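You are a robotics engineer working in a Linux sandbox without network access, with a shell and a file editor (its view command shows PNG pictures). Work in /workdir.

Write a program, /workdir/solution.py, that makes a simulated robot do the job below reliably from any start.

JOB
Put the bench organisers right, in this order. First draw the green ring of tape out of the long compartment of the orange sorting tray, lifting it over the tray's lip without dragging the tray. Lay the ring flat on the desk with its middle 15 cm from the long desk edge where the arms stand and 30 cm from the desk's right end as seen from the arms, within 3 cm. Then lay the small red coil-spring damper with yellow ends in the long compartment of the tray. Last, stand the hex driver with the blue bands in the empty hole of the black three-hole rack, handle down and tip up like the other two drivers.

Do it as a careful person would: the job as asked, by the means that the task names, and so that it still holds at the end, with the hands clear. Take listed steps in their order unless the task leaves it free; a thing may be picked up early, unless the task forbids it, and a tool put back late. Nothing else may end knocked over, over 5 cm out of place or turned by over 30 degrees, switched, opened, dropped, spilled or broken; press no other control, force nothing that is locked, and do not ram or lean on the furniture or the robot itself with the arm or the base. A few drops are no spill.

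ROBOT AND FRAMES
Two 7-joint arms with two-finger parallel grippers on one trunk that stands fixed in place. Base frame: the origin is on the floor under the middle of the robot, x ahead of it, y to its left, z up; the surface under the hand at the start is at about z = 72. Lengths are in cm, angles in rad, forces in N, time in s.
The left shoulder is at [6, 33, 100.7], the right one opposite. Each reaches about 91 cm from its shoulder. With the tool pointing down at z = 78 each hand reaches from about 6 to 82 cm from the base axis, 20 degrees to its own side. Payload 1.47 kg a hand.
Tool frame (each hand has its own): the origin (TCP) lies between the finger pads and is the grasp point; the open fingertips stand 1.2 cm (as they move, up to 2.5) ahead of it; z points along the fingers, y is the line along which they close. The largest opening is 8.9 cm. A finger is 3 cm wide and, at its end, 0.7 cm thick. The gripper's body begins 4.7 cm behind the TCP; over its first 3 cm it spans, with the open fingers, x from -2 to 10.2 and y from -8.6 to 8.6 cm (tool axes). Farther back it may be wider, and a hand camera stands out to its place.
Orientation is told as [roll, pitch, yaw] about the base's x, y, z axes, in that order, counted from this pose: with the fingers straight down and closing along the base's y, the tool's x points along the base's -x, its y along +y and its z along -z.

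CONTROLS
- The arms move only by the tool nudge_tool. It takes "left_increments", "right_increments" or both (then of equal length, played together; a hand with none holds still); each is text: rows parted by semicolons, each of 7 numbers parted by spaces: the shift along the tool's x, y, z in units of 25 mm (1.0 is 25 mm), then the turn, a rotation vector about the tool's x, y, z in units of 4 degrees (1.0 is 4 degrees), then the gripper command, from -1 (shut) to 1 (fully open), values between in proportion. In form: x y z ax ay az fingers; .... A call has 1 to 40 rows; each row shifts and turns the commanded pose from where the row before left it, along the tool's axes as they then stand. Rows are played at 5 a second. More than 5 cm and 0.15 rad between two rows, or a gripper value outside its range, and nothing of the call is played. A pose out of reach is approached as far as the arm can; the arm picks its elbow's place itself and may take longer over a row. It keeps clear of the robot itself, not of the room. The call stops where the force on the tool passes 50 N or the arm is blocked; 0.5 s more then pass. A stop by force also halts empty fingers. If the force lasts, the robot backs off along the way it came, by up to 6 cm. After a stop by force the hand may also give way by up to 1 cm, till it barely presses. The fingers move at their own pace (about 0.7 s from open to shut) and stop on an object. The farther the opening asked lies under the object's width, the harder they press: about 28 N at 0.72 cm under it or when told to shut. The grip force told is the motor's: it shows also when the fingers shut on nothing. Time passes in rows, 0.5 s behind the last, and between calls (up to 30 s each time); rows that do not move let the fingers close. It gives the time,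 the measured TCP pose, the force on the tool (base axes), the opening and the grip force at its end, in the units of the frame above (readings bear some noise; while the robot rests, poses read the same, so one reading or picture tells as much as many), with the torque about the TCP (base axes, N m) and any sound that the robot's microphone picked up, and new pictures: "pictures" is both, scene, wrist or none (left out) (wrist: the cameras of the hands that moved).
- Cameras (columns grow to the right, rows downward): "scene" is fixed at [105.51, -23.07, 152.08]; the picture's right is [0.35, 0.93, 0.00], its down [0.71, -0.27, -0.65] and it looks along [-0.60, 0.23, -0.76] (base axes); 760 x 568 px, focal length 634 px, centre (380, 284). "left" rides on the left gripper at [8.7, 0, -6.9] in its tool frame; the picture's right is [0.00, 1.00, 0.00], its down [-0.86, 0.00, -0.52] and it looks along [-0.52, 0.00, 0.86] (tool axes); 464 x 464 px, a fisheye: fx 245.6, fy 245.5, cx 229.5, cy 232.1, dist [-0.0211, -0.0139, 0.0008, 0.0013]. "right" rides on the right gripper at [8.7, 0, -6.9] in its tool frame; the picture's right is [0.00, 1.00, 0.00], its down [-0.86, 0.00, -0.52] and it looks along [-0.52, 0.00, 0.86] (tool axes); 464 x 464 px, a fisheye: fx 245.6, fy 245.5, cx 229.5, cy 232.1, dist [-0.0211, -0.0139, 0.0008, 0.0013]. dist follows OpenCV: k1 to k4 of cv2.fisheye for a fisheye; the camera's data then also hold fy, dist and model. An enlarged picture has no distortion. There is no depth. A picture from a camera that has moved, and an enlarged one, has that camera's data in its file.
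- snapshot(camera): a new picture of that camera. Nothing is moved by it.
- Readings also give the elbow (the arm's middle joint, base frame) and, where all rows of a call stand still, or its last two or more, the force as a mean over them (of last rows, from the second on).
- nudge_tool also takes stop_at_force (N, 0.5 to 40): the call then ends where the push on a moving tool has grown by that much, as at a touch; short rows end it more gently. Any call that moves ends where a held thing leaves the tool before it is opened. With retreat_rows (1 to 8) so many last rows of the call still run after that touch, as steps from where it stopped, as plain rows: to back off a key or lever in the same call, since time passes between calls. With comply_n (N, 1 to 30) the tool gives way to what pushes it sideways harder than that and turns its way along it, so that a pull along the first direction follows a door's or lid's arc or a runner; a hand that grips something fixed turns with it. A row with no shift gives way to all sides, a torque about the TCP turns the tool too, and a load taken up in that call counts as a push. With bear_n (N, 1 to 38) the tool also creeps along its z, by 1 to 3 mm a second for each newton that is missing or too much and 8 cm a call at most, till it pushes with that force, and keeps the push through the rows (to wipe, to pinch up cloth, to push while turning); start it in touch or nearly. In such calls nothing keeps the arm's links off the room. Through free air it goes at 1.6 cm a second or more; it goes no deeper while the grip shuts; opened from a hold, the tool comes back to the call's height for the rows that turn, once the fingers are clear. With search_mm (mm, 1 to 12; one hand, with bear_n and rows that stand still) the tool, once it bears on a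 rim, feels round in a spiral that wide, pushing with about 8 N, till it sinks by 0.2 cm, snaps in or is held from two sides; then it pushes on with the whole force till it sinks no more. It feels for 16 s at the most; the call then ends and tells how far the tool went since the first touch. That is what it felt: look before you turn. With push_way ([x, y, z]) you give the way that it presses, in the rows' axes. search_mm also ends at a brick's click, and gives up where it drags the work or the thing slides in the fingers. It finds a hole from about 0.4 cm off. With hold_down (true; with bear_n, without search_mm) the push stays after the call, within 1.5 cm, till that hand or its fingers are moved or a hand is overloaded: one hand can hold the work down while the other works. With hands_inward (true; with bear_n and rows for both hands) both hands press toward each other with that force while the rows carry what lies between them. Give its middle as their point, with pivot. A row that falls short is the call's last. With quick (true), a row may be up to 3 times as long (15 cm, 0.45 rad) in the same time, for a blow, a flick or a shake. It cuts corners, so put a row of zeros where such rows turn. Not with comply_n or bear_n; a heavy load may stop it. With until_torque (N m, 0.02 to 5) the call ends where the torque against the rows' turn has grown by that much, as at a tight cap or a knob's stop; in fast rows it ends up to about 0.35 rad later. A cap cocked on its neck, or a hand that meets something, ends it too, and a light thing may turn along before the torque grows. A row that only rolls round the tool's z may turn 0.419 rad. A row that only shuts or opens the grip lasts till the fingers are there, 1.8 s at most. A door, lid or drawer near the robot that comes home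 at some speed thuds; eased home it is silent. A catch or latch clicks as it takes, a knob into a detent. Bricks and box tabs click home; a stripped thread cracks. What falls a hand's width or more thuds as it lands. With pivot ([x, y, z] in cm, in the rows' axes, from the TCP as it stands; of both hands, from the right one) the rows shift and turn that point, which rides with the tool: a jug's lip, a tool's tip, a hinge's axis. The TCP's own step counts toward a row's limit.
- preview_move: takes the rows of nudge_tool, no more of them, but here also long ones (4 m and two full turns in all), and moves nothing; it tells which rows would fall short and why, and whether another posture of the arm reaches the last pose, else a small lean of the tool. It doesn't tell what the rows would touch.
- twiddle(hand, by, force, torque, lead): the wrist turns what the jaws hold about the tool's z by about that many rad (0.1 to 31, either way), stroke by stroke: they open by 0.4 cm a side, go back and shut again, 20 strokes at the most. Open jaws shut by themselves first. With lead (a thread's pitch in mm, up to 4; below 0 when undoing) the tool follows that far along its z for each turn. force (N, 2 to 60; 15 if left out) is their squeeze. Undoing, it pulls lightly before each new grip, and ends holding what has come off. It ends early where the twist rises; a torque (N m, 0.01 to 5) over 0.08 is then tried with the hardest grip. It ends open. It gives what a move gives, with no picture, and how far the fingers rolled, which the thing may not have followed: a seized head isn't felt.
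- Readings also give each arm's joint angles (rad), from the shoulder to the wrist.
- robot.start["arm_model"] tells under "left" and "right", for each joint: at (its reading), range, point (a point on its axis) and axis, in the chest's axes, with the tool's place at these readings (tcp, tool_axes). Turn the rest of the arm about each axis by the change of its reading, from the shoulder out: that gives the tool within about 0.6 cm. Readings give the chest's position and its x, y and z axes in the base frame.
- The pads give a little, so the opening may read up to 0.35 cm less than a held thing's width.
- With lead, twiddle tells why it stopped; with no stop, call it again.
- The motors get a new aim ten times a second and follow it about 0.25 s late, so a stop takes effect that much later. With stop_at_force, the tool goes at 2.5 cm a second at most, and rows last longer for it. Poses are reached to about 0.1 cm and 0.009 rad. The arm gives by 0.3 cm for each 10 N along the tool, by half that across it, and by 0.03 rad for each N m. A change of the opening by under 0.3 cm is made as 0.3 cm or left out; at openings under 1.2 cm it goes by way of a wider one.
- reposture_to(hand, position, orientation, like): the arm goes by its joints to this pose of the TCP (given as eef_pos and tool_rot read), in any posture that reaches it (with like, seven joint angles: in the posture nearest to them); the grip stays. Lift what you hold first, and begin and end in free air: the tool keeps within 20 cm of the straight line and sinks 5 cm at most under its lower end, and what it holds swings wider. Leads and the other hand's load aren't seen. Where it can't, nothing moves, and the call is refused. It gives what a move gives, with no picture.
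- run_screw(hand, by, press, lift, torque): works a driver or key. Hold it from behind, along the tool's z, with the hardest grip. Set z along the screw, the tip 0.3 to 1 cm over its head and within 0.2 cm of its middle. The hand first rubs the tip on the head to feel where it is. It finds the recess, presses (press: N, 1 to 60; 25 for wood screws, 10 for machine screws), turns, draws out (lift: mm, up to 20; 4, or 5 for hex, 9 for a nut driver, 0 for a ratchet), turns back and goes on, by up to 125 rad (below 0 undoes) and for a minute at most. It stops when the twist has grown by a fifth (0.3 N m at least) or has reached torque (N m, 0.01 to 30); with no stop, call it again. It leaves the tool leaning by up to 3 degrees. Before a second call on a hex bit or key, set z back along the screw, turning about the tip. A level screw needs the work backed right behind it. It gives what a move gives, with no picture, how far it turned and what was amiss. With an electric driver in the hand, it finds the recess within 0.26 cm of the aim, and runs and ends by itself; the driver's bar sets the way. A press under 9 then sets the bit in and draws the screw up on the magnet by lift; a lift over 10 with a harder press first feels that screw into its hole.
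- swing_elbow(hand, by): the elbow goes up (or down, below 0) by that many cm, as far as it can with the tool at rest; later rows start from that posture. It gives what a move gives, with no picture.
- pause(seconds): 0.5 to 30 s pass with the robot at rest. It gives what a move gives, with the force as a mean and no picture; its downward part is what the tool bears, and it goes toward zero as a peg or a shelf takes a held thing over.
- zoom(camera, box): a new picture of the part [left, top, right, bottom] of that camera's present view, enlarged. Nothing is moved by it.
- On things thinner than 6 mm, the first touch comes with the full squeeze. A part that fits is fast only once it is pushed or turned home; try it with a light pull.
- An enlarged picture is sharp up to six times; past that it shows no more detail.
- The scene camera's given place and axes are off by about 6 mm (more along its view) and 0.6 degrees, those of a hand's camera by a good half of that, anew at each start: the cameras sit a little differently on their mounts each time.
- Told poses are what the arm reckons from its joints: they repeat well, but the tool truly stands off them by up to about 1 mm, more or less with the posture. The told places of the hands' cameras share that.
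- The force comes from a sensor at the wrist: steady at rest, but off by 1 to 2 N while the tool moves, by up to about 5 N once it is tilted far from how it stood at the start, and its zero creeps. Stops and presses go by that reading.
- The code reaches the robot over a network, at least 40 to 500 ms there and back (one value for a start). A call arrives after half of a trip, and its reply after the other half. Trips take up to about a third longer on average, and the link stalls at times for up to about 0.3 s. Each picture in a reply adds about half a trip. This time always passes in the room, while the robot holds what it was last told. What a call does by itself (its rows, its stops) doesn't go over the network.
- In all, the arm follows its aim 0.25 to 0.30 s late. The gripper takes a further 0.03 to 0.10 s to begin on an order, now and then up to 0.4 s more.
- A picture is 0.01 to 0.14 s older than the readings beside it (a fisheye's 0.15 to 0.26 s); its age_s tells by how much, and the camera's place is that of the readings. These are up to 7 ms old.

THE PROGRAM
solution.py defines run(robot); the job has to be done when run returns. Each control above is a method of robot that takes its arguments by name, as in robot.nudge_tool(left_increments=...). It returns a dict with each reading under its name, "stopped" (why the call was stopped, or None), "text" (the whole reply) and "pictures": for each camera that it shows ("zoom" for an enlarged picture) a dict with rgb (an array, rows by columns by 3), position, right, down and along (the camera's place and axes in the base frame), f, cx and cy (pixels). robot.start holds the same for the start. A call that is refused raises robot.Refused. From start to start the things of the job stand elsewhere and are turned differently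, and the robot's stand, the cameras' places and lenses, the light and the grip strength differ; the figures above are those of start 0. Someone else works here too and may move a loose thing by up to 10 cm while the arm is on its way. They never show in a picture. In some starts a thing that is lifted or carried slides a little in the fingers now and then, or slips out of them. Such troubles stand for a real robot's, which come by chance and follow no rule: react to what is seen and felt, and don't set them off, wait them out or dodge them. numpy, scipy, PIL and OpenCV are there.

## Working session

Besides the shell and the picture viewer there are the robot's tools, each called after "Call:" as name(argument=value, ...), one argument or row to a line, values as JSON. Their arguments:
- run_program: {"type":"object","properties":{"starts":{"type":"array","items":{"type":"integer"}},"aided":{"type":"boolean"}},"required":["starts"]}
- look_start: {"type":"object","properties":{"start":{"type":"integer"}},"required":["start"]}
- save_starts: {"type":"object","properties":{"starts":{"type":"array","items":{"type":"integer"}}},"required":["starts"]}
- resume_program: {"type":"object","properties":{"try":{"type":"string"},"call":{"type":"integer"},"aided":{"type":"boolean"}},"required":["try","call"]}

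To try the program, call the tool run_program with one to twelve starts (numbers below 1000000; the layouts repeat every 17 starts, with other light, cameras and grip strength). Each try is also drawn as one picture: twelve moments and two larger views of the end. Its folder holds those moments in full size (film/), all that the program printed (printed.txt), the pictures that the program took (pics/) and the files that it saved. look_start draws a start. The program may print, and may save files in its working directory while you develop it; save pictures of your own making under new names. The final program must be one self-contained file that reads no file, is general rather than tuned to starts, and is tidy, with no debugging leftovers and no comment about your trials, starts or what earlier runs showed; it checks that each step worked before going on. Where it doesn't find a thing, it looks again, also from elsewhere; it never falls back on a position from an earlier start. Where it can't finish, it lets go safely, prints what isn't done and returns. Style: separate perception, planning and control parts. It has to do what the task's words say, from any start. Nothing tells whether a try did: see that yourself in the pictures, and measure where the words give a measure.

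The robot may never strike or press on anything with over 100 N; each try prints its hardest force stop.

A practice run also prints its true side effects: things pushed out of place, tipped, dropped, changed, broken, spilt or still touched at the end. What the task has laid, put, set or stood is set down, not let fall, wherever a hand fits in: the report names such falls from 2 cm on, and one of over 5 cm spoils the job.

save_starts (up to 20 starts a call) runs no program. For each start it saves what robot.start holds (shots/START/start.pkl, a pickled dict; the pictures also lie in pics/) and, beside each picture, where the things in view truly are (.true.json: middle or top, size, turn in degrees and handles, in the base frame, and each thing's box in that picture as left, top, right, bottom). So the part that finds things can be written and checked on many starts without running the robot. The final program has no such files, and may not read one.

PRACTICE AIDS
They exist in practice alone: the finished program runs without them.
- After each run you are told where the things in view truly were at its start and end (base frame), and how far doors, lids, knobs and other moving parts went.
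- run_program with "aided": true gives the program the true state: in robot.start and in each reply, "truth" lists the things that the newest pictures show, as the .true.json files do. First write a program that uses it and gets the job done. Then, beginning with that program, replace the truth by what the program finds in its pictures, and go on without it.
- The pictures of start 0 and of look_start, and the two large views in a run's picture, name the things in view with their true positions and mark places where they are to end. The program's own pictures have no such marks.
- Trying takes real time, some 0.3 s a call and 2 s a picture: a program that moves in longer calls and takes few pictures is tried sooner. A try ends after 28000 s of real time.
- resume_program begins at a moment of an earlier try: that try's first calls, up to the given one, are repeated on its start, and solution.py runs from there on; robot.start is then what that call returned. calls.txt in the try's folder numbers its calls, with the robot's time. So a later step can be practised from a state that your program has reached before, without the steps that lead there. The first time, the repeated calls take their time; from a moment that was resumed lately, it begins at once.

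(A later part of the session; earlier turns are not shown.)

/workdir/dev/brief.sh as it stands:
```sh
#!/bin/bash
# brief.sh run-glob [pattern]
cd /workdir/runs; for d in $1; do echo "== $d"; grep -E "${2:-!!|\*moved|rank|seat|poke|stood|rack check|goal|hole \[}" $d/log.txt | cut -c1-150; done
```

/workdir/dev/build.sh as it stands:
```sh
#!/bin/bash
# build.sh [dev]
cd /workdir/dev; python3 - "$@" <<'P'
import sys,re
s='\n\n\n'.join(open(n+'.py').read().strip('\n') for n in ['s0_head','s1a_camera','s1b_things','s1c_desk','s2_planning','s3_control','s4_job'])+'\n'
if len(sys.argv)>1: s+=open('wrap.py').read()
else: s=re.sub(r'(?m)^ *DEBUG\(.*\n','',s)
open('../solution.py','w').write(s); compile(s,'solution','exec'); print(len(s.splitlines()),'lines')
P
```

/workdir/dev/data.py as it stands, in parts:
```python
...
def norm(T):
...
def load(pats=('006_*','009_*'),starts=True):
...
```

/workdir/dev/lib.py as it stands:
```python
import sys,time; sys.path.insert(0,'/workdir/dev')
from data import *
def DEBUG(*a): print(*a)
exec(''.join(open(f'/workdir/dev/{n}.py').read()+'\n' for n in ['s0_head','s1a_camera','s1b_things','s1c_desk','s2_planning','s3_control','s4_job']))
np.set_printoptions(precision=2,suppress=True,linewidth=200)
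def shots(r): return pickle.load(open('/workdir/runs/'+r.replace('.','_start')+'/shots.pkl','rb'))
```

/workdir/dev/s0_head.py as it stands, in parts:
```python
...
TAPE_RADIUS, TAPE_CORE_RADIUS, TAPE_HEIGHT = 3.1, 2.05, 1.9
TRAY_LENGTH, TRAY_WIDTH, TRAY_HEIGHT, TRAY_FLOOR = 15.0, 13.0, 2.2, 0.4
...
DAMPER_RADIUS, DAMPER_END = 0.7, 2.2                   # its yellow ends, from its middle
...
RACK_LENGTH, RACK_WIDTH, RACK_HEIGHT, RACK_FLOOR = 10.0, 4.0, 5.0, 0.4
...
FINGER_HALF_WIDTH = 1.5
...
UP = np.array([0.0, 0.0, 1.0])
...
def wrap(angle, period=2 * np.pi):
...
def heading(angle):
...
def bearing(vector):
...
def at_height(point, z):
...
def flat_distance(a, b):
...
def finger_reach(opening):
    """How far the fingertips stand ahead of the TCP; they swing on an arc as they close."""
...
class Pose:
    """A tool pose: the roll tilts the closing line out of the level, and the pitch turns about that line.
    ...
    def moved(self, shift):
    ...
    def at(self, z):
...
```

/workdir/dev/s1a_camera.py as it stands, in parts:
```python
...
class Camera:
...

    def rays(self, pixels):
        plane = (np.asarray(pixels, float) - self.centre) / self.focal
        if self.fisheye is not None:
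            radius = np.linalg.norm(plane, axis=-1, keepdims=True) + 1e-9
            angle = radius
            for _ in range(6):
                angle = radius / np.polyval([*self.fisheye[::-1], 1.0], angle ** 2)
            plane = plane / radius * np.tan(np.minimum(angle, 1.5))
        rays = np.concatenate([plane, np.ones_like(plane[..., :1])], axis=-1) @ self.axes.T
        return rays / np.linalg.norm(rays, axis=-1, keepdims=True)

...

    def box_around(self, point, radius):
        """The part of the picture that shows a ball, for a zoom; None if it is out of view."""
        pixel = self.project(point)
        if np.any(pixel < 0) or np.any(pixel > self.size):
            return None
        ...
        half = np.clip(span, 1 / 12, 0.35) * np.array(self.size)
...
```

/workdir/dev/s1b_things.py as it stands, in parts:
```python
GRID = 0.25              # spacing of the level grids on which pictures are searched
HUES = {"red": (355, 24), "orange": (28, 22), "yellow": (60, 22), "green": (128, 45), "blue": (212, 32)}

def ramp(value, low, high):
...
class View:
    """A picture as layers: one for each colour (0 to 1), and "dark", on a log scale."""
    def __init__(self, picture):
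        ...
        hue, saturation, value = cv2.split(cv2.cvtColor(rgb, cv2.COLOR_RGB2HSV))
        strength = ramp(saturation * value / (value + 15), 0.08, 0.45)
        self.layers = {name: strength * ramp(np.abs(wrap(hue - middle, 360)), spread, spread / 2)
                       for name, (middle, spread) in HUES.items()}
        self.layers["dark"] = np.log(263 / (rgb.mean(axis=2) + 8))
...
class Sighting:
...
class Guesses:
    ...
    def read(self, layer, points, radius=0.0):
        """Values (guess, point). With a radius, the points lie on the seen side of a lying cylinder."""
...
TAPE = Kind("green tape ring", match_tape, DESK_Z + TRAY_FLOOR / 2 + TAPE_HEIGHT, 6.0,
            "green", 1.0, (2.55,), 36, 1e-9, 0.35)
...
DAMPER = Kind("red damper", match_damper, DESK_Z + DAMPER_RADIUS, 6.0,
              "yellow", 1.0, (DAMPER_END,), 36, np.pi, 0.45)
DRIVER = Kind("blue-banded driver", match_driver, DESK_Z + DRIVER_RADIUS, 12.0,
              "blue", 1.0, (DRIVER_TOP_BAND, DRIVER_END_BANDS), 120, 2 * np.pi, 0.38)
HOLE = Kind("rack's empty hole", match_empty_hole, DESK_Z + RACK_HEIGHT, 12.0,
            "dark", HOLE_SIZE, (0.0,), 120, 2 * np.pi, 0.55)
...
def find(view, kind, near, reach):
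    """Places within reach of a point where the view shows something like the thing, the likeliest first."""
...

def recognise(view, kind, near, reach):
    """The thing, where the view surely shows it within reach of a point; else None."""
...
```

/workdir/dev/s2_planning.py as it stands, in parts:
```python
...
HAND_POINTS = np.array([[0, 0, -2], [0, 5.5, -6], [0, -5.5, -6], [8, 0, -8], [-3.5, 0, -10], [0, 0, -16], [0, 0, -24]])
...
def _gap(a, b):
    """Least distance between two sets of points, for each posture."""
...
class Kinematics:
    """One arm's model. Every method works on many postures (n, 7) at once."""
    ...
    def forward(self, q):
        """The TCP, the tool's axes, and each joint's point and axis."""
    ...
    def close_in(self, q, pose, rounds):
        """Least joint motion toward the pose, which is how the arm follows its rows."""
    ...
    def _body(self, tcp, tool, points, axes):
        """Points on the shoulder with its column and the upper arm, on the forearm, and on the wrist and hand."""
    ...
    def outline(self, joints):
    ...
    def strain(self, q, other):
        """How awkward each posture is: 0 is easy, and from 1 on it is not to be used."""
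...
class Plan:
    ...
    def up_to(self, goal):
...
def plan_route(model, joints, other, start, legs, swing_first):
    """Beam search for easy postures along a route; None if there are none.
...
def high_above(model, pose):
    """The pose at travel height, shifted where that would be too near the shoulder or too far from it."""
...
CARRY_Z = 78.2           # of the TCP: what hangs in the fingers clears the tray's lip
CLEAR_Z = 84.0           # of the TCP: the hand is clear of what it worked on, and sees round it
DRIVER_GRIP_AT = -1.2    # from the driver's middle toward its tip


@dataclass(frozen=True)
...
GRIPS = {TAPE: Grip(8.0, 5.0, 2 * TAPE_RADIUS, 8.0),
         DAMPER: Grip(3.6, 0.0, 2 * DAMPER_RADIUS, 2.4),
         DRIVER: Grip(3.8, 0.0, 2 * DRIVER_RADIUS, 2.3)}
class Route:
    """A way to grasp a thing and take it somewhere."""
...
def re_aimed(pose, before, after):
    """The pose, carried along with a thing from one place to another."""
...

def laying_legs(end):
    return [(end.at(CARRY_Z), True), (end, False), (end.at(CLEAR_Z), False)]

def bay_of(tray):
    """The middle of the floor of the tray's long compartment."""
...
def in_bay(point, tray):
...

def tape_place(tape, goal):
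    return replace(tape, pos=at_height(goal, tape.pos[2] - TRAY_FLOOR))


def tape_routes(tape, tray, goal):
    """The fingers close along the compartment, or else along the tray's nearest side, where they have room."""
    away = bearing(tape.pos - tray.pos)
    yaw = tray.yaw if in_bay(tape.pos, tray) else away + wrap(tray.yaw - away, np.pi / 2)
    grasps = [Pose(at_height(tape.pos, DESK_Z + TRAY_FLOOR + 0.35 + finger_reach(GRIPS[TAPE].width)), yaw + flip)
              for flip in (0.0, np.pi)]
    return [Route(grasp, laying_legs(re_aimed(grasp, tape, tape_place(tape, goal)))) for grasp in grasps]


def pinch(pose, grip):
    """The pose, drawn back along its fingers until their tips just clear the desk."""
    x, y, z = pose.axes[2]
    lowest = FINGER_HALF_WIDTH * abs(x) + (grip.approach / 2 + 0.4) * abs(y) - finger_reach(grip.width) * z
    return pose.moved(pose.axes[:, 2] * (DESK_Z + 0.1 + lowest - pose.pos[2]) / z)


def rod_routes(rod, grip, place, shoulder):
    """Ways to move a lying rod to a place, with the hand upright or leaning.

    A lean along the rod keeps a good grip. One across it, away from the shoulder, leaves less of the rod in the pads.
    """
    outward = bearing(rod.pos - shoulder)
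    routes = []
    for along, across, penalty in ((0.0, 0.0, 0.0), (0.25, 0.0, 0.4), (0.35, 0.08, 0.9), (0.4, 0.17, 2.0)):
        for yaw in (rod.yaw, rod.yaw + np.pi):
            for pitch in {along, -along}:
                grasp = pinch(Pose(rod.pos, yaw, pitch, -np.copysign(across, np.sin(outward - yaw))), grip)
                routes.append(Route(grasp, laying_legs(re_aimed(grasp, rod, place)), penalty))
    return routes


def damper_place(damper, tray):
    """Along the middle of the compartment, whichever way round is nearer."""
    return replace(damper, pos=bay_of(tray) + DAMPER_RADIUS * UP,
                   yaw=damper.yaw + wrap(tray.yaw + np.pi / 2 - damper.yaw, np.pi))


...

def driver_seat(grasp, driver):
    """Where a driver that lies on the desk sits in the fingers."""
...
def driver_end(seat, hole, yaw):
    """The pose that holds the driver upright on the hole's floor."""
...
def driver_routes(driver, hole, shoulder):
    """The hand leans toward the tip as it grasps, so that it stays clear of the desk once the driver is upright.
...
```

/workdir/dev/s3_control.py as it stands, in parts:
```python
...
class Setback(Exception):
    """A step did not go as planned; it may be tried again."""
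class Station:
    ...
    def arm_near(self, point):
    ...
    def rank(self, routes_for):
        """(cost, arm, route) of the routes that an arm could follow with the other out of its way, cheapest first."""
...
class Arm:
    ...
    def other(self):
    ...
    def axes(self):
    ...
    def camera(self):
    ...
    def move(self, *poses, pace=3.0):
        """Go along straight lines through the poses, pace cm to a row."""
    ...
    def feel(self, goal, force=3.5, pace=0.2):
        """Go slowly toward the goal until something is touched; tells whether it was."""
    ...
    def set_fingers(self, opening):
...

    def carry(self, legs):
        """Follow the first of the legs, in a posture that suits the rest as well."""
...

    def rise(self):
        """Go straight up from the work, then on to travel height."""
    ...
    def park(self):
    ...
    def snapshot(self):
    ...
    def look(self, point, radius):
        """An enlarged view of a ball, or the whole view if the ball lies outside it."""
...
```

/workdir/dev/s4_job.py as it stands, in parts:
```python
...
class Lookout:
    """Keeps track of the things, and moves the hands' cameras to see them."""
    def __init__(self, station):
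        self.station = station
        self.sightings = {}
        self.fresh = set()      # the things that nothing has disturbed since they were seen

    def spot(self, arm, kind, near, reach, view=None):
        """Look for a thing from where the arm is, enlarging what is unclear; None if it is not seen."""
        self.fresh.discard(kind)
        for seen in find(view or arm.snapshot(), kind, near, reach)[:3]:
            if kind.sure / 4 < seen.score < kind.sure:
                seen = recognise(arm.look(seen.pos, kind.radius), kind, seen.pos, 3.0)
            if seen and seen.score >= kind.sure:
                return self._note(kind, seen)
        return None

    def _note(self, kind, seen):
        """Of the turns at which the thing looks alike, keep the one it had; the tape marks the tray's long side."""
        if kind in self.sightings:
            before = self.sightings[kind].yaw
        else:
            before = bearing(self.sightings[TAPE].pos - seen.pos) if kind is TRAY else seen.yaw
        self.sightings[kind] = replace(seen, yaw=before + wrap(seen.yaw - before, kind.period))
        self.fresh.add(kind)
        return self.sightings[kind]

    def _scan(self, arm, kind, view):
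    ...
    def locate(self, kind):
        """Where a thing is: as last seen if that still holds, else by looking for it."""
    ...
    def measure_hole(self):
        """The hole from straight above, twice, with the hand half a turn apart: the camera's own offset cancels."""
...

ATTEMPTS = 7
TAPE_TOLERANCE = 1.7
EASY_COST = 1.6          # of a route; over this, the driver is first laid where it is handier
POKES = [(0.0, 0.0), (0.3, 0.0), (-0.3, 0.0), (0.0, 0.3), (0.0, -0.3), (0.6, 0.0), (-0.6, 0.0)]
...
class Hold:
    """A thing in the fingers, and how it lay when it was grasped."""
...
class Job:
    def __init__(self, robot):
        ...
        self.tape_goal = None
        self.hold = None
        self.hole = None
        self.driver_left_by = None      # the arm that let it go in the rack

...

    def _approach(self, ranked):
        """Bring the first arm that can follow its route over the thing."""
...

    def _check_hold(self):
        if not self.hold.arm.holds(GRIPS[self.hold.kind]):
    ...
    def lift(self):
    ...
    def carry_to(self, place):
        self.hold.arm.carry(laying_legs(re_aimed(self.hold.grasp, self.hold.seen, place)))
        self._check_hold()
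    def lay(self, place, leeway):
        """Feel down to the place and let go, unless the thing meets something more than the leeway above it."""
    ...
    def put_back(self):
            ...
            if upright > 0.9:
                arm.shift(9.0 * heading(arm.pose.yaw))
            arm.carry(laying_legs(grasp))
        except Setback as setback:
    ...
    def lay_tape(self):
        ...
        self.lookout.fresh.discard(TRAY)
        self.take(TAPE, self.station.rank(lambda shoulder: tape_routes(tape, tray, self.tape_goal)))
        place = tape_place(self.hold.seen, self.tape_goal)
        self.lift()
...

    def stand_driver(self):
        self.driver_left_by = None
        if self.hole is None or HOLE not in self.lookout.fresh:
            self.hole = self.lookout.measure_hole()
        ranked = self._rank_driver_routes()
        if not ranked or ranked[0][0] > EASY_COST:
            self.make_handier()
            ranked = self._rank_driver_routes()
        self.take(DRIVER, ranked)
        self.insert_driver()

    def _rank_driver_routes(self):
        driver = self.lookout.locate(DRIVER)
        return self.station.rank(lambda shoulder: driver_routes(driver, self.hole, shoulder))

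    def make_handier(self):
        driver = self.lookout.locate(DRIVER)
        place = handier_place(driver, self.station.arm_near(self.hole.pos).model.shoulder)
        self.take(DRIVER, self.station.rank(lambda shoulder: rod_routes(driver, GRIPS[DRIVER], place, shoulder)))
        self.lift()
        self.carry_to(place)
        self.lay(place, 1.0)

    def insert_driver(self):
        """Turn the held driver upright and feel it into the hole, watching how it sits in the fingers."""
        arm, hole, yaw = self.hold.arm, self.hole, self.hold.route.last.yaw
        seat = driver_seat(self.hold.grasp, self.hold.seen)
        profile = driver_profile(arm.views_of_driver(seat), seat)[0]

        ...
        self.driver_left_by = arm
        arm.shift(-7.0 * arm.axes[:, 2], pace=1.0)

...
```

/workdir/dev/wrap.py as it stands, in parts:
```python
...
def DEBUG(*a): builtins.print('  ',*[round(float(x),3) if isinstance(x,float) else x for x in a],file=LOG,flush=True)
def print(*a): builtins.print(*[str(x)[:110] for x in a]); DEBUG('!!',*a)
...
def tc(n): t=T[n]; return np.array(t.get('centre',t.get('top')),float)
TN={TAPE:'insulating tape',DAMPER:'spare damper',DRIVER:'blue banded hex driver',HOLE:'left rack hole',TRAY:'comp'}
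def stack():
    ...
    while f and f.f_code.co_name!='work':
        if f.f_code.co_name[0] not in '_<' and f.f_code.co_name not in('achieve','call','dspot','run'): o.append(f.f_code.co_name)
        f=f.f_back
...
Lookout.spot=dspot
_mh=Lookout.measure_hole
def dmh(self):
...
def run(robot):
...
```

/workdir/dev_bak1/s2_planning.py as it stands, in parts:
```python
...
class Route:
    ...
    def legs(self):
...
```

```bash
cd /workdir/dev; python3 - <<'E'
def sub(p,a,b):
    s=open(p).read(); assert a in s,(p,a); open(p,'w').write(s.replace(a,b))
p='s1b_things.py'
sub(p,'''HUES = {"red": (355, 24), "orange": (28, 22), "yellow": (60, 22), "green": (128, 45), "blue": (212, 32)}''',
'''COLOURS = {"red": (355, 24, 0.45), "orange": (28, 22, 0.45), "yellow": (60, 22, 0.45),     # hue, spread, saturation
           "green": (130, 58, 0.3), "blue": (212, 32, 0.45)}''')
sub(p,'''        strength = ramp(saturation * value / (value + 15), 0.08, 0.45)
        self.layers = {name: strength * ramp(np.abs(wrap(hue - middle, 360)), spread, spread / 2)
                       for name, (middle, spread) in HUES.items()}''','''        saturation = saturation * value / (value + 15)
        self.layers = {name: ramp(saturation, 0.08, full) * ramp(np.abs(wrap(hue - middle, 360)), spread, spread / 2)
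                       for name, (middle, spread, full) in COLOURS.items()}''')
E
python3 t_find.py tape | cut -c1-170; cat > t_height.py <<'E'
from lib import *
import collections
K={'insulating tape':('lay_tape/take',TAPE),'spare damper':('lay_damper/take',DAMPER),'blue banded hex driver':('/take',DRIVER)}
for d in sorted(glob.glob('/workdir/runs/'+sys.argv[1])):
    S=pickle.load(open(d+'/shots.pkl','rb')); cnt=collections.Counter()
    for i,s in enumerate(S):
        for n,(tag,kind) in K.items():
            if tag not in s['tag'] or (kind is DRIVER and 'stand' not in s['tag']) or s['cam']=='zoom': continue
            c=np.array(s['truth'][n]['centre']); cnt[n]+=1
            if cnt[n]>2 and c[2]<73.5: continue
            v=View(s['pic']); t=time.process_time(); out=[]
            for rise in (0,.7,1.4,2.1,2.8):
                f=find(v,replace(kind,z=kind.z+rise),c,5.0); out.append(f[0] if f else Sighting(c,0,0))
            b=max(out,key=lambda x:x.score)
            print(d[-11:],i,n[-6:],'camz %.0f z %.1f'%(v.camera.position[2],c[2]),np.array([o.score for o in out]),'err',(b.pos-c)[:2],'%.1fs'%(time.process_time()-t))
E
python3 t_height.py '012_start[23][139]' | grep -v "camz 9[01] z 7[23].[378] \[....\?  0.[0-4]" 
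```

```text
scene start    n 29 score 0.00 0.00 0.71 0.90 err 0.90 2.47 yaw 0.0 0.0 beaten 4 worst s1:scene | false 0.17 s1:scene [65. 24.] t0.2
scene survey   n 12 score 0.00 0.00 0.71 0.90 err 0.58 1.53 yaw 0.0 0.0 beaten 3 worst 006.14:5 | false 0.15 009.18:9 [73. 21.] t0.2
wrist low      n 11 score 0.91 0.99 1.00 1.00 err 0.28 0.56 yaw 0.0 0.0 beaten 0 worst 006.14:7 | false 0.11 006.13:7 [50. -5.] t0.2
wrist other    n 10 score 0.85 0.87 0.93 0.99 err 0.57 0.77 yaw 0.0 0.0 beaten 0 worst 006.13:19 | false 0.06 006.13:12 [ 47. -12.] t0.2
wrist start    n 37 score 0.36 0.55 0.92 0.99 err 0.40 0.88 yaw 0.0 0.0 beaten 0 worst s14:right | false 0.17 009.21:1 [62. 22.] t0.2
wrist survey   n 22 score 0.43 0.66 0.81 0.93 err 0.46 1.02 yaw 0.0 0.0 beaten 0 worst 006.14:3 | false 0.10 006.13:3 [68. 14.] t0.2
zoom done      n 11 score 1.00 1.00 1.00 1.00 err 0.38 0.56 yaw 0.0 0.0 beaten 0 worst 006.13:10 | false 0.01 006.3:10 [35. -9.] t0.1
zoom high      n 11 score 0.96 0.96 1.00 1.00 err 0.35 0.56 yaw 0.0 0.0 beaten 0 worst 009.23:10 | false 0.02 009.25:10 [33. 10.] t0.1
zoom other     n 17 score 0.95 0.97 1.00 1.00 err 0.38 0.61 yaw 0.0 0.0 beaten 0 worst 009.25:8 | false 0.02 009.25:8 [55. -2.] t0.1
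012_start21 10 g tape camz 91 z 73.3 [0.99 1.   0.72 0.03 0.01] err [-0.23 -0.46] 0.3s
012_start21 11 g tape camz 84 z 73.3 [1.   0.99 0.04 0.01 0.01] err [ 0.24 -0.48] 0.3s
012_start21 14 damper camz 91 z 72.7 [1.2  1.19 1.15 0.87 0.49] err [-0.28  0.29] 0.4s
012_start21 15 damper camz 84 z 72.7 [1.21 1.19 1.03 0.86 0.16] err [0.02 0.51] 0.4s
012_start21 23 driver camz 91 z 72.8 [0.86 0.73 0.68 0.53 0.35] err [-0.26  0.35] 0.5s
012_start21 24 driver camz 84 z 72.8 [0.91 0.77 0.58 0.26 0.14] err [-0.29  0.33] 0.5s
012_start21 50 driver camz 88 z 74.2 [0.11 0.74 0.77 0.73 0.67] err [-0.22  0.39] 0.6s
012_start21 52 driver camz 89 z 74.2 [0.74 0.79 0.84 0.79 0.71] err [-0.22  0.35] 0.7s
012_start21 54 driver camz 89 z 74.2 [0.75 0.76 0.82 0.81 0.71] err [-0.23  0.38] 0.7s
012_start23 10 g tape camz 91 z 73.3 [1.   0.95 0.32 0.02 0.01] err [-0.18  0.01] 0.3s
012_start23 11 g tape camz 84 z 73.3 [1.   0.84 0.02 0.01 0.01] err [-0.13  0.01] 0.3s
012_start23 14 damper camz 91 z 72.7 [1.25 1.24 1.23 1.19 0.96] err [-0.38 -0.24] 0.4s
012_start23 15 damper camz 84 z 72.7 [1.24 1.22 1.19 0.88 0.1 ] err [-0.46  0.04] 0.4s
012_start23 22 driver camz 91 z 72.8 [0.8  0.71 0.62 0.46 0.32] err [-0.1  -0.16] 0.5s
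012_start23 23 driver camz 84 z 72.8 [0.82 0.7  0.48 0.21 0.12] err [-0.15 -0.15] 0.5s
012_start29 7 g tape camz 91 z 73.3 [1.   1.   0.75 0.04 0.01] err [-0.34  0.47] 0.3s
012_start29 8 g tape camz 84 z 73.3 [0.98 1.   0.05 0.01 0.01] err [-0.42  0.52] 0.3s
012_start29 11 damper camz 89 z 72.7 [1.19 1.18 1.15 0.98 0.69] err [ 0.23 -0.3 ] 0.4s
012_start29 12 damper camz 82 z 72.7 [1.07 1.06 0.98 0.69 0.08] err [ 0.14 -0.33] 0.4s
012_start29 19 driver camz 88 z 72.8 [0.9  0.84 0.75 0.56 0.32] err [-0.13  0.48] 0.4s
012_start29 20 driver camz 82 z 72.8 [0.88 0.81 0.08 0.22 0.04] err [0.08 0.57] 0.5s
012_start31 7 g tape camz 91 z 73.3 [0.81 0.9  0.81 0.26 0.01] err [-0.12  0.03] 0.3s
012_start31 8 g tape camz 84 z 73.3 [0.49 0.64 0.31 0.01 0.01] err [-0.17 -0.01] 0.3s
```

```bash
cd /workdir/dev; cat > t_plan7.py <<'E'
from lib import *
s=pickle.load(open('/workdir/shots/0/start.pkl','rb'))
M={h:Kinematics(s['arm_model'][h],np.array(s['chest position']),s['chest axes']) for h in ['left','right']}
far=np.array([[[0,500,0.]]]); Q={}
for h,sg in (('left',1),('right',-1)):
    Q[h]=plan_route(M[h],np.array(s[h+'_joint angles']),far,Pose(np.array([32,55*sg,104.]),.8*sg),[],True).steps[0][1]
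def plan(h,r):
    o='left' if h=='right' else 'right'
    return plan_route(M[h],Q[h],M[o].outline(Q[o]),high_above(M[h],r.grasp),r.legs,True)
def cost(h,r):
    p=plan(h,r); return '  - ' if p is None else '%4.1f'%p.cost
CASES=[(30.4,-17),(30.4,-22),(30.4,-27),(30.4,-32),(35.4,-17),(35.4,-22),(35.4,-27)]
def case(x,y): return Sighting(np.array([x,y,72.8]),np.pi,1),Sighting(np.array([x+32.6,y-6.8,77.]),-np.pi/2,1)
if __name__=='__main__':
  for so,out in ((9,7),(5,5)):
    def standing_legs(end):
        over = end.moved((RACK_HEIGHT + 1.2) * UP)
        return [(over.moved(so * heading(end.yaw)), True), (over, True), (end, False),(end.moved(-out * end.axes[:, 2]), False)]
    for x,y in CASES:
        d,h=case(x,y); print(so,x,y,*[a[0]+' '+' '.join(cost(a,r) for r in driver_routes(d,h,M[a].shoulder)) for a in M],flush=True)
E
python3 t_plan7.py; python3 - <<'E'
from t_plan7 import *
d,h=case(30.4,-22)
for r in driver_routes(d,h,M['right'].shoulder)[:2]:
  p=plan('right',r)
  if not p: continue
  m=M['right']; q=None; print(p.cost)
  for pose,post in p.steps:
    q=post[None] if post is not None else m.close_in(q,pose,4)[0]
    tcp,tool,pts,ax=m.forward(q); inner,fo,outer=m._body(tcp,tool,pts,ax)
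    print(pose.pos.round(0),pose.angles,'J' if post is not None else ' ',q[0].round(1),'strain %.2f gap %.1f room %.2f'%(m.strain(q,far)[0],_gap(outer,inner)[0] if 0 else np.linalg.norm(outer[0][:,None]-inner[0][None],axis=-1).min(),np.minimum(q-m.low,m.high-q).min()))
print(m.low,m.high)
E
```

```text
9 30.4 -17 l   -   0.5   -   0.6 r  1.6  1.8   -   1.8
9 30.4 -22 l   -   1.4   -   1.4 r  2.9   -    -   2.6
9 30.4 -27 l   -    -    -    -  r   -    -   2.2   - 
9 30.4 -32 l   -    -    -    -  r   -    -   2.0   - 
9 35.4 -17 l   -   0.5   -   0.6 r  1.2  1.4   -   1.8
9 35.4 -22 l   -    -    -    -  r  1.3  1.9  1.7  1.9
9 35.4 -27 l   -    -    -    -  r  0.7  3.2  1.2  2.6
5 30.4 -17 l   -   0.5   -   0.6 r  1.6  1.8   -   1.8
5 30.4 -22 l   -   1.4   -   1.4 r  2.9   -    -   2.6
5 30.4 -27 l   -    -    -    -  r   -    -   2.2   - 
5 30.4 -32 l   -    -    -    -  r   -    -   2.0   - 
5 35.4 -17 l   -   0.5   -   0.6 r  1.2  1.4   -   1.8
5 35.4 -22 l   -    -    -    -  r  1.3  1.9  1.7  1.9
5 35.4 -27 l   -    -    -    -  r  0.7  3.2  1.2  2.6
2.9377388193088594
[ 36. -20.  97.] [ 6.28 -0.26  0.  ] J [-1.  -0.6  1.1  2.2 -2.5 -1.  -0.3] strain 0.28 gap 17.5 room 0.56
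[ 34. -20.  93.] [ 6.28 -0.26  0.  ]   [-1.  -0.6  1.1  2.4 -2.4 -0.9 -0.3] strain 0.60 gap 15.7 room 0.60
[ 33. -21.  88.] [ 6.28 -0.26  0.  ]   [-0.9 -0.6  1.1  2.5 -2.4 -0.8 -0.4] strain 0.69 gap 15.2 room 0.62
[ 31. -22.  84.] [ 6.28 -0.26  0.  ]   [-0.9 -0.6  1.1  2.7 -2.3 -0.6 -0.4] strain 0.52 gap 16.2 room 0.49
[ 31. -22.  79.] [ 6.28 -0.26  0.  ]   [-1.  -0.4  1.3  2.7 -2.3 -0.4 -0.5] strain 0.73 gap 15.0 room 0.45
[ 31. -22.  75.] [ 6.28 -0.26  0.  ]   [-1.5 -0.2  1.7  2.8 -2.2 -0.2 -0.7] strain 0.90 gap 15.9 room 0.40
[ 31. -22.  78.] [ 6.28 -0.26  0.  ]   [-1.1 -0.3  1.4  2.7 -2.4 -0.3 -0.4] strain 0.75 gap 14.9 room 0.45
[ 32. -22.  79.] [ 6.07 -0.16  0.  ]   [-1.4 -0.5  1.6  2.6 -2.3 -0.6 -0.3] strain 0.01 gap 19.0 room 0.58
[ 34. -23.  79.] [ 5.86 -0.05  0.  ]   [-1.6 -0.6  1.7  2.5 -2.2 -0.8 -0.2] strain 0.00 gap 22.7 room 0.70
[ 35. -23.  80.] [5.65 0.05 0.  ]   [-1.8 -0.7  1.8  2.4 -2.2 -0.9 -0.1] strain 0.00 gap 25.4 room 0.73
[ 37. -24.  80.] [5.45 0.16 0.  ] J [-2.1 -0.6  2.   2.2 -2.3 -0.9  0.2] strain 0.00 gap 26.8 room 0.71
[ 38. -24.  81.] [5.24 0.26 0.  ]   [-2.2 -0.6  2.   2.2 -2.2 -1.1  0.3] strain 0.18 gap 27.8 room 0.59
[ 39. -25.  81.] [5.03 0.37 0.  ]   [-2.3 -0.7  2.1  2.2 -2.1 -1.2  0.3] strain 0.33 gap 28.9 room 0.50
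[ 41. -25.  82.] [4.82 0.47 0.  ]   [-2.4 -0.7  2.1  2.2 -2.  -1.2  0.4] strain 0.42 gap 29.9 room 0.45
[ 42. -26.  83.] [4.61 0.58 0.  ]   [-2.5 -0.7  2.1  2.3 -1.9 -1.2  0.4] strain 0.48 gap 30.7 room 0.41
[ 44. -26.  83.] [4.4  0.68 0.  ]   [-2.6 -0.7  2.1  2.3 -1.7 -1.3  0.4] strain 0.50 gap 29.3 room 0.40
[ 45. -27.  84.] [4.19 0.79 0.  ]   [-2.6 -0.6  2.2  2.5 -1.6 -1.3  0.4] strain 0.50 gap 27.2 room 0.40
[ 46. -27.  84.] [3.98 0.89 0.  ]   [-2.7 -0.6  2.2  2.6 -1.3 -1.3  0.3] strain 0.54 gap 24.8 room 0.38
[ 48. -27.  85.] [3.77 1.   0.  ]   [-2.7 -0.6  2.3  2.7 -1.  -1.3  0.3] strain 0.62 gap 22.1 room 0.33
[ 49. -28.  85.] [3.56 1.1  0.  ]   [-2.7 -0.6  2.4  2.8 -0.6 -1.4  0.2] strain 0.78 gap 20.6 room 0.23
[ 50. -28.  86.] [3.35 1.21 0.  ] J [-2.4 -0.8  2.4  2.8 -0.2 -1.5  0.4] strain 0.98 gap 19.7 room 0.11
[ 52. -29.  86.] [3.14 1.31 0.  ] J [-2.2 -0.9  2.4  2.8  0.2 -1.5  0.7] strain 0.87 gap 18.6 room 0.18
[ 56. -29.  86.] [3.14 1.31 0.  ] J [-2.  -1.1  2.2  2.7  0.1 -1.4  0.9] strain 0.66 gap 21.9 room 0.31
[ 61. -29.  86.] [3.14 1.31 0.  ] J [-2.  -1.3  2.   2.5  0.1 -1.2  1.1] strain 0.48 gap 26.0 room 0.41
[ 61. -29.  83.] [3.14 1.31 0.  ]   [-2.  -1.3  2.1  2.5  0.1 -1.3  1.1] strain 0.51 gap 26.9 room 0.39
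[ 61. -29.  80.] [3.14 1.31 0.  ]   [-2.  -1.4  2.2  2.4  0.2 -1.3  1.1] strain 0.53 gap 28.2 room 0.38
[ 57. -29.  81.] [3.14 1.31 0.  ]   [-2.  -1.4  2.2  2.5  0.2 -1.3  1.1] strain 0.63 gap 24.6 room 0.32
[ 54. -29.  82.] [3.14 1.31 0.  ]   [-1.9 -1.4  2.2  2.7  0.3 -1.4  1.1] strain 0.73 gap 21.1 room 0.26
[-3.05 -2.02 -3.05 -0.05 -3.05 -1.66 -3.05] [3.05 2.06 3.05 3.16 3.05 3.11 3.05]
```

```bash
cd /workdir/dev; cat > t_plan8.py <<'E'
from t_plan7 import *
import lib
for so,out,diag in ((5,5,0),(5,5,.26),(5,5,-.26)):
    def standing_legs(end):
        over = end.moved((RACK_HEIGHT + 1.2) * UP)
        return [(over.moved(so * heading(end.yaw)), True), (over, True), (end, False),(end.moved(-out * end.axes[:, 2]), False)]
    lib.standing_legs=standing_legs
    for x,y,dx in [(x,y,0) for x,y in CASES]+[(30.4,-22,5),(30.4,-27,5),(30.4,-32,5)]:
        d,h=case(x,y); h=replace(h,yaw=h.yaw+diag); d=replace(d,pos=d.pos+[dx,0,0]); print(diag,x,y,dx,*[a[0]+' '+' '.join(cost(a,r) for r in driver_routes(d,h,M[a].shoulder)) for a in M],flush=True)
E
python3 t_plan8.py
```

```text
0 30.4 -17 0 l   -   0.5   -   0.6 r  1.5  1.7  2.3  1.8
0 30.4 -22 0 l   -   1.4   -   1.4 r  2.6   -    -   2.4
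0 30.4 -27 0 l   -    -    -    -  r   -   3.7  1.7   - 
0 30.4 -32 0 l   -    -    -    -  r   -    -   2.0   - 
0 35.4 -17 0 l   -   0.5   -   0.6 r  1.1  1.5  1.8  1.9
0 35.4 -22 0 l   -    -    -    -  r  0.9  1.8  1.2  1.9
0 35.4 -27 0 l   -    -    -    -  r  0.6  3.1  0.9  2.3
0 30.4 -22 5 l   -   0.7   -   0.9 r   -   2.0   -   2.0
0 30.4 -27 5 l   -    -    -    -  r  1.0  3.5  1.2  2.8
0 30.4 -32 5 l   -    -    -    -  r  0.5  2.4  0.6   - 
0.26 30.4 -17 0 l   -    -    -    -  r  0.6  2.2  0.8  2.8
0.26 30.4 -22 0 l   -    -    -    -  r  0.8   -   0.7  2.8
0.26 30.4 -27 0 l   -    -    -    -  r   -   2.2  1.2  3.4
0.26 30.4 -32 0 l   -    -    -    -  r   -    -   1.6  2.8
0.26 35.4 -17 0 l   -    -    -    -  r  0.4  1.6  0.7  2.2
0.26 35.4 -22 0 l   -    -    -    -  r  0.3  1.8  0.5  2.1
0.26 35.4 -27 0 l   -    -    -    -  r  0.3  2.1  0.8  2.2
0.26 30.4 -22 5 l   -    -    -    -  r  0.3  1.9  0.4  2.3
0.26 30.4 -27 5 l   -    -    -    -  r  0.2  2.1  0.7  2.5
0.26 30.4 -32 5 l   -    -    -    -  r  0.3  1.7  0.7  2.6
-0.26 30.4 -17 0 l  0.6   -   0.7   -  r  1.9  0.9   -    - 
-0.26 30.4 -22 0 l  1.2   -   1.1   -  r   -   1.9  2.2  2.0
-0.26 30.4 -27 0 l  3.1   -   2.8   -  r   -    -    -   2.1
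-0.26 30.4 -32 0 l   -    -    -    -  r   -    -   2.0  2.5
-0.26 35.4 -17 0 l  0.5   -   0.7   -  r  1.7  0.8  2.2  1.4
-0.26 35.4 -22 0 l  0.6   -   0.7   -  r  1.6  1.3  2.0  1.6
-0.26 35.4 -27 0 l   -    -    -    -  r  1.7  1.8  1.2  1.8
-0.26 30.4 -22 5 l  0.5   -   0.5   -  r  1.7  1.3  1.8  1.7
-0.26 30.4 -27 5 l  0.9   -   1.1   -  r  2.1  1.8  1.9  1.9
-0.26 30.4 -32 5 l   -    -    -    -  r  2.3  2.6  1.5  2.2
```

```bash
cd /workdir; cat > dev/ed.py <<'E'
def sub(p,a,b):
    p='/workdir/dev/'+p; s=open(p).read(); assert a in s,(p,a); open(p,'w').write(s.replace(a,b))
def between(p,a,b,new):
    p='/workdir/dev/'+p; s=open(p).read(); i=s.index(a); j=s.index(b,i) if b else len(s); open(p,'w').write(s[:i]+new+s[j:])
H,CAM,TH,DK,P,C,J=[n+'.py' for n in ['s0_head','s1a_camera','s1b_things','s1c_desk','s2_planning','s3_control','s4_job']]
E
cd dev; python3 - <<'E'
from ed import *
between(CAM,'    def rays(self','    def box_around','')
sub(TH,'''def recognise(view''','''def find_at_any_height(view, kind, near, reach):
    """The likeliest sighting in a close view, whose scale tells whether the thing lies on top of something."""
    sightings = [seen for rise in (0.0, 1.4, 2.4) for seen in find(view, replace(kind, z=kind.z + rise), near, reach)]
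    return max(sightings, key=lambda seen: seen.score - 0.02 * seen.pos[2], default=None)


def recognise(view''')
between(P,'def laying_legs','def bay_of','''def laying_legs(grasp, end):
    """Half of the way without turning, to get into the open; then on, down, and up again."""
    halfway = grasp.moved((end.pos - grasp.pos) / 2)
    return [(halfway.at(CARRY_Z), True), (end.at(CARRY_Z), True), (end, False), (end.at(CLEAR_Z), False)]


def laying_route(grasp, thing, place, penalty=0.0):
    return Route(grasp, laying_legs(grasp, re_aimed(grasp, thing, place)), penalty)


''')
between(P,'def tape_place','def driver_seat','''def tape_place(tape, goal):
    return replace(tape, pos=at_height(goal, TAPE.z - TRAY_FLOOR))


def tape_routes(tape, tray, goal):
    """The fingers close along the compartment, or else along the tray's nearest side, where they have room."""
    away = bearing(tape.pos - tray.pos)
    yaw = tray.yaw if in_bay(tape.pos, tray) else away + wrap(tray.yaw - away, np.pi / 2)
    pos = tape.pos + (finger_reach(GRIPS[TAPE].width) - TAPE_HEIGHT + 0.55) * UP
    return [laying_route(Pose(pos, yaw + flip), tape, tape_place(tape, goal)) for flip in (0.0, np.pi)]


def pinch(pose, grip):
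    """The pose at a rod's axis, drawn back along its fingers until their tips just clear what the rod lies on."""
    x, y, z = pose.axes[2]
    lowest = FINGER_HALF_WIDTH * abs(x) + (grip.approach / 2 + 0.4) * abs(y) - finger_reach(grip.width) * z
    return pose.moved(pose.axes[:, 2] * (lowest + 0.1 - grip.width / 2) / z)


def rod_grasps(point, yaw, grip, shoulder):
    """(grasp, penalty) at a point of a lying rod, with the hand upright or leaning.

    A lean along the rod keeps a fair grip. One across it, away from the shoulder, leaves less of the rod in the pads.
    """
    outward = bearing(point - shoulder)
    return [(pinch(Pose(point, way, pitch, -np.copysign(across, np.sin(outward - way))), grip), penalty)
            for along, across, penalty in ((0.0, 0.0, 0.0), (0.25, 0.0, 0.6), (0.35, 0.08, 1.3), (0.4, 0.17, 2.4))
            for way in (yaw, yaw + np.pi) for pitch in sorted({along, -along})]


def damper_place(damper, tray):
    """Along the middle of the compartment, whichever way round is nearer."""
    return replace(damper, pos=bay_of(tray) + DAMPER_RADIUS * UP,
                   yaw=damper.yaw + wrap(tray.yaw + np.pi / 2 - damper.yaw, np.pi))


def damper_routes(damper, tray, shoulder):
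    return [laying_route(grasp, damper, damper_place(damper, tray), penalty)
            for grasp, penalty in rod_grasps(damper.pos, damper.yaw, GRIPS[DAMPER], shoulder)]


def crowding(grasp, hole):
    """A penalty for a hand that comes near the row of tall things in which the rack stands."""
    row = hole.pos + np.outer(np.arange(-12.0, 8.0), heading(hole.yaw))
    hand = grasp.pos + HAND_POINTS @ grasp.axes.T
    return max(0.0, 6.5 - _gap(hand[None, :, :2], row[None, :, :2])[0])


def handy_place(driver, first_seen, shoulder):
    """The free spot where the driver was first seen, shifted along its own line if that is close to the shoulder."""
    outward = np.sign((first_seen.pos - shoulder) @ heading(first_seen.yaw)) * heading(first_seen.yaw)
    shift = np.clip(31.0 - flat_distance(first_seen.pos, shoulder), 0.0, 5.0) * outward
    return replace(driver, pos=first_seen.pos + shift, yaw=driver.yaw + wrap(first_seen.yaw - driver.yaw))


def relaying_routes(driver, place, hole, shoulder):
    """Ways to take the driver by its handle and lay it elsewhere."""
    handle = driver.pos - 3.0 * heading(driver.yaw)
    return [laying_route(grasp, driver, place, penalty + crowding(grasp, hole))
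            for grasp, penalty in rod_grasps(handle, driver.yaw, GRIPS[DRIVER], shoulder)]


''')
between(P,'def standing_legs',None,'''def standing_legs(end):
    """To a pose in front of the rack, over the hole, down into it, and back out."""
    over = end.moved((RACK_HEIGHT + 1.2) * UP)
    return [(over.moved(5.5 * heading(end.yaw)), True), (over, True), (end, False),
            (end.moved(-BACK_OUT * end.axes[:, 2]), False)]


def standing_routes(driver, hole, shoulder):
    """The hand leans toward the tip as it grasps, so that it stays clear of the desk once the driver is upright.

    It comes to the rack from the side that faces the shoulder, squarely or a little askew, turning either way round.
    """
    grasp = pinch(Pose(driver.pos + DRIVER_GRIP_AT * heading(driver.yaw), driver.yaw + np.pi, -0.26), GRIPS[DRIVER])
    facing = bearing(shoulder - hole.pos)
    facing += wrap(hole.yaw + np.pi / 2 - facing, np.pi)
    routes = []
    for skew in (0.0, 0.25, -0.25):
        turn = wrap(facing + skew - grasp.yaw)
        for yaw in (grasp.yaw + turn, grasp.yaw + turn - np.copysign(2 * np.pi, turn)):
            end = driver_end(driver_seat(grasp, driver), hole, yaw)
            routes.append(Route(grasp, standing_legs(end), 0.6 * abs(skew) + crowding(grasp, hole)))
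    return routes
''')
sub(P,"DRIVER_GRIP_AT = -1.2    # from the driver's middle toward its tip\n","DRIVER_GRIP_AT = -1.2    # from the driver's middle toward its tip\nBACK_OUT = 5.5           # from the driver, once it stands\n")
between(C,'    def carry(self, legs)','    def rise(self)','''    def carry(self, legs, count=1):
        """Follow the first of the legs, in a posture that suits the rest as well."""
        plan = self.plan(legs)
        if plan is None:
            raise Setback(f"the {self.side} arm has no posture for the way ahead")
        self.run(plan.up_to(legs[count - 1][0]), pace=2.0)

''')
between(J,'    def spot(self','    def _note','''    def spot(self, arm, kind, near, reach, view=None):
        """Look for a thing from where the arm is, enlarging what is unclear; None if it is not seen."""
        self.fresh.discard(kind)
        for seen in find(view or arm.snapshot(), kind, near, reach)[:3]:
            if kind.sure / 4 < seen.score < kind.sure:
                seen = recognise(arm.look(seen.pos, kind.radius), kind, seen.pos, 3.0)
            if seen and seen.score >= kind.sure:
                return self._note(kind, seen)
        return None

    def inspect(self, arm, kind, expected):
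        """A close look at a thing that is about to be grasped."""
        self.fresh.discard(kind)
        seen = find_at_any_height(arm.snapshot(), kind, expected.pos, 4.0)
        if seen and seen.score > 0.7 * kind.sure and flat_distance(seen.pos, expected.pos) < 2.5:
            if abs(wrap(seen.yaw - expected.yaw, kind.period)) < 0.3:
                return self._note(kind, seen)
        raise Setback(f"the {kind.name} is not where it was seen")

''')
sub(J,'''        self.fresh.add(kind)
        return self.sightings[kind]
''','''        self.first_seen.setdefault(kind, self.sightings[kind])
        self.fresh.add(kind)
        return self.sightings[kind]
''')
sub(J,"        self.sightings = {}\n","        self.sightings, self.first_seen = {}, {}\n")
between(J,'    def _approach','    def _check_hold','''    def _approach(self, ranked, opening):
        """Bring the best arm over the thing; after misses in a row, other routes get their turn."""
        first = self.misses // 2 % max(len(ranked), 1)
        for _, arm, route in ranked[first:] + ranked[:first]:
            arm.other.park()
            plan = arm.plan(route.legs, high_above(arm.model, route.grasp))
            if plan:
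                arm.aimed_opening = opening
                arm.run(plan.up_to(route.hover))
                return arm, route
        raise Setback("neither arm has a way to do it")

    def take(self, kind, ranked):
        """Grasp a thing, once two looks in a row show it at the same place."""
        planned, grip = self.lookout.sightings[kind], GRIPS[kind]
        arm, route = self._approach(ranked, grip.approach)
        self.misses += 1
        seen = self.lookout.inspect(arm, kind, planned)
        for _ in range(4):
            arm.move(re_aimed(route.grasp, planned, seen).moved(2.6 * UP), pace=2.0)
            before, seen = seen, self.lookout.inspect(arm, kind, planned)
            if flat_distance(seen.pos, before.pos) < 0.35 and abs(seen.yaw - before.yaw) < 0.08:
                break
        else:
            raise Setback(f"the {kind.name} does not lie still")
        self.lookout.fresh.discard(kind)
        grasp, raised = re_aimed(route.grasp, planned, seen), seen.pos[2] > kind.z + 0.5
        arm.move(grasp.moved(2.4 * UP), pace=1.0)
        if arm.feel(grasp.moved(-0.7 * raised * UP)) and arm.pose.pos[2] > grasp.pos[2] + 0.6:
            raise Setback("the fingers came down on something")
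        arm.set_fingers(grip.squeeze)
        self.hold = Hold(arm, kind, route, arm.pose, seen)
        self._check_hold()
        self.misses = 0

''')
sub(J,"        self.hold = None\n        self.hole = None","        self.hold = None\n        self.misses = 0                 # failed grasps in a row\n        self.hole = None")
sub(J,'''        self.hold.arm.carry(laying_legs(re_aimed(self.hold.grasp, self.hold.seen, place)))''','''        self.hold.arm.carry(laying_legs(self.hold.grasp, re_aimed(self.hold.grasp, self.hold.seen, place)), 2)''')
sub(J,'arm.carry(laying_legs(grasp))','arm.carry(laying_legs(grasp, grasp))')
sub(J,'arm.shift(9.0 * heading(arm.pose.yaw))','arm.shift(BACK_OUT * heading(arm.pose.yaw))')
sub(J,'arm.shift(-7.0 * arm.axes[:, 2], pace=1.0)','arm.shift(-BACK_OUT * arm.axes[:, 2], pace=1.0)')
sub(J,'''self.station.rank(
            lambda shoulder: rod_routes(damper, GRIPS[DAMPER], damper_place(damper, tray), shoulder)))''','''self.station.rank(lambda shoulder: damper_routes(damper, tray, shoulder)))''')
between(J,'    def stand_driver','    def insert_driver','''    def stand_driver(self):
        self.driver_left_by = None
        if self.hole is None or HOLE not in self.lookout.fresh:
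            self.hole = self.lookout.measure_hole()
        driver, ranked = self._ways_to_stand()
        place = handy_place(driver, self.lookout.first_seen[DRIVER], self.station.arm_near(self.hole.pos).model.shoulder)
        at_place = flat_distance(driver.pos, place.pos) < 1.5 and abs(driver.yaw - place.yaw) < 0.2
        if not at_place and (not ranked or ranked[0][0] > EASY_COST):
            self.take(DRIVER, self.station.rank(lambda shoulder: relaying_routes(driver, place, self.hole, shoulder)))
            self.relay_driver(place)
            driver, ranked = self._ways_to_stand()
        self.take(DRIVER, ranked)
        if self.hold.seen.pos[2] > DRIVER.z + 0.5:
            self.relay_driver(place)
        else:
            self.insert_driver()

    def _ways_to_stand(self):
        driver = self.lookout.locate(DRIVER)
        return driver, self.station.rank(lambda shoulder: standing_routes(driver, self.hole, shoulder))

    def relay_driver(self, place):
        """Lay the driver flat on the desk, where it can be grasped exactly and with ease."""
        self.lift()
        self.carry_to(place)
        self.lay(place, 2.0)

''')
sub(J,'ATTEMPTS = 7','ATTEMPTS = 12')
sub(J,'EASY_COST = 1.6 ','EASY_COST = 1.5 ')
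sub('wrap.py','''_mh=Lookout''','''_in=Lookout.inspect
def dinspect(self,arm,kind,e):
    s=_in(self,arm,kind,e); DEBUG('insp',len(SH)-1,kind.name,s.score,s.pos,round(np.degrees(s.yaw),1),'err',TN[kind] in T and (s.pos-tc(TN[kind]))[:2]); return s
Lookout.inspect=dinspect
_mh=Lookout''')
sub('wrap.py',"'dspot','run')","'dspot','run','drk','dmh','dsv','dinspect')")
sub('brief.sh','grep -E','grep -v "^nud\\|^rep" $d/log.txt | grep -E'); sub('brief.sh','}" $d/log.txt','}"')
E
./build.sh dev
```

```text
1502 lines
```

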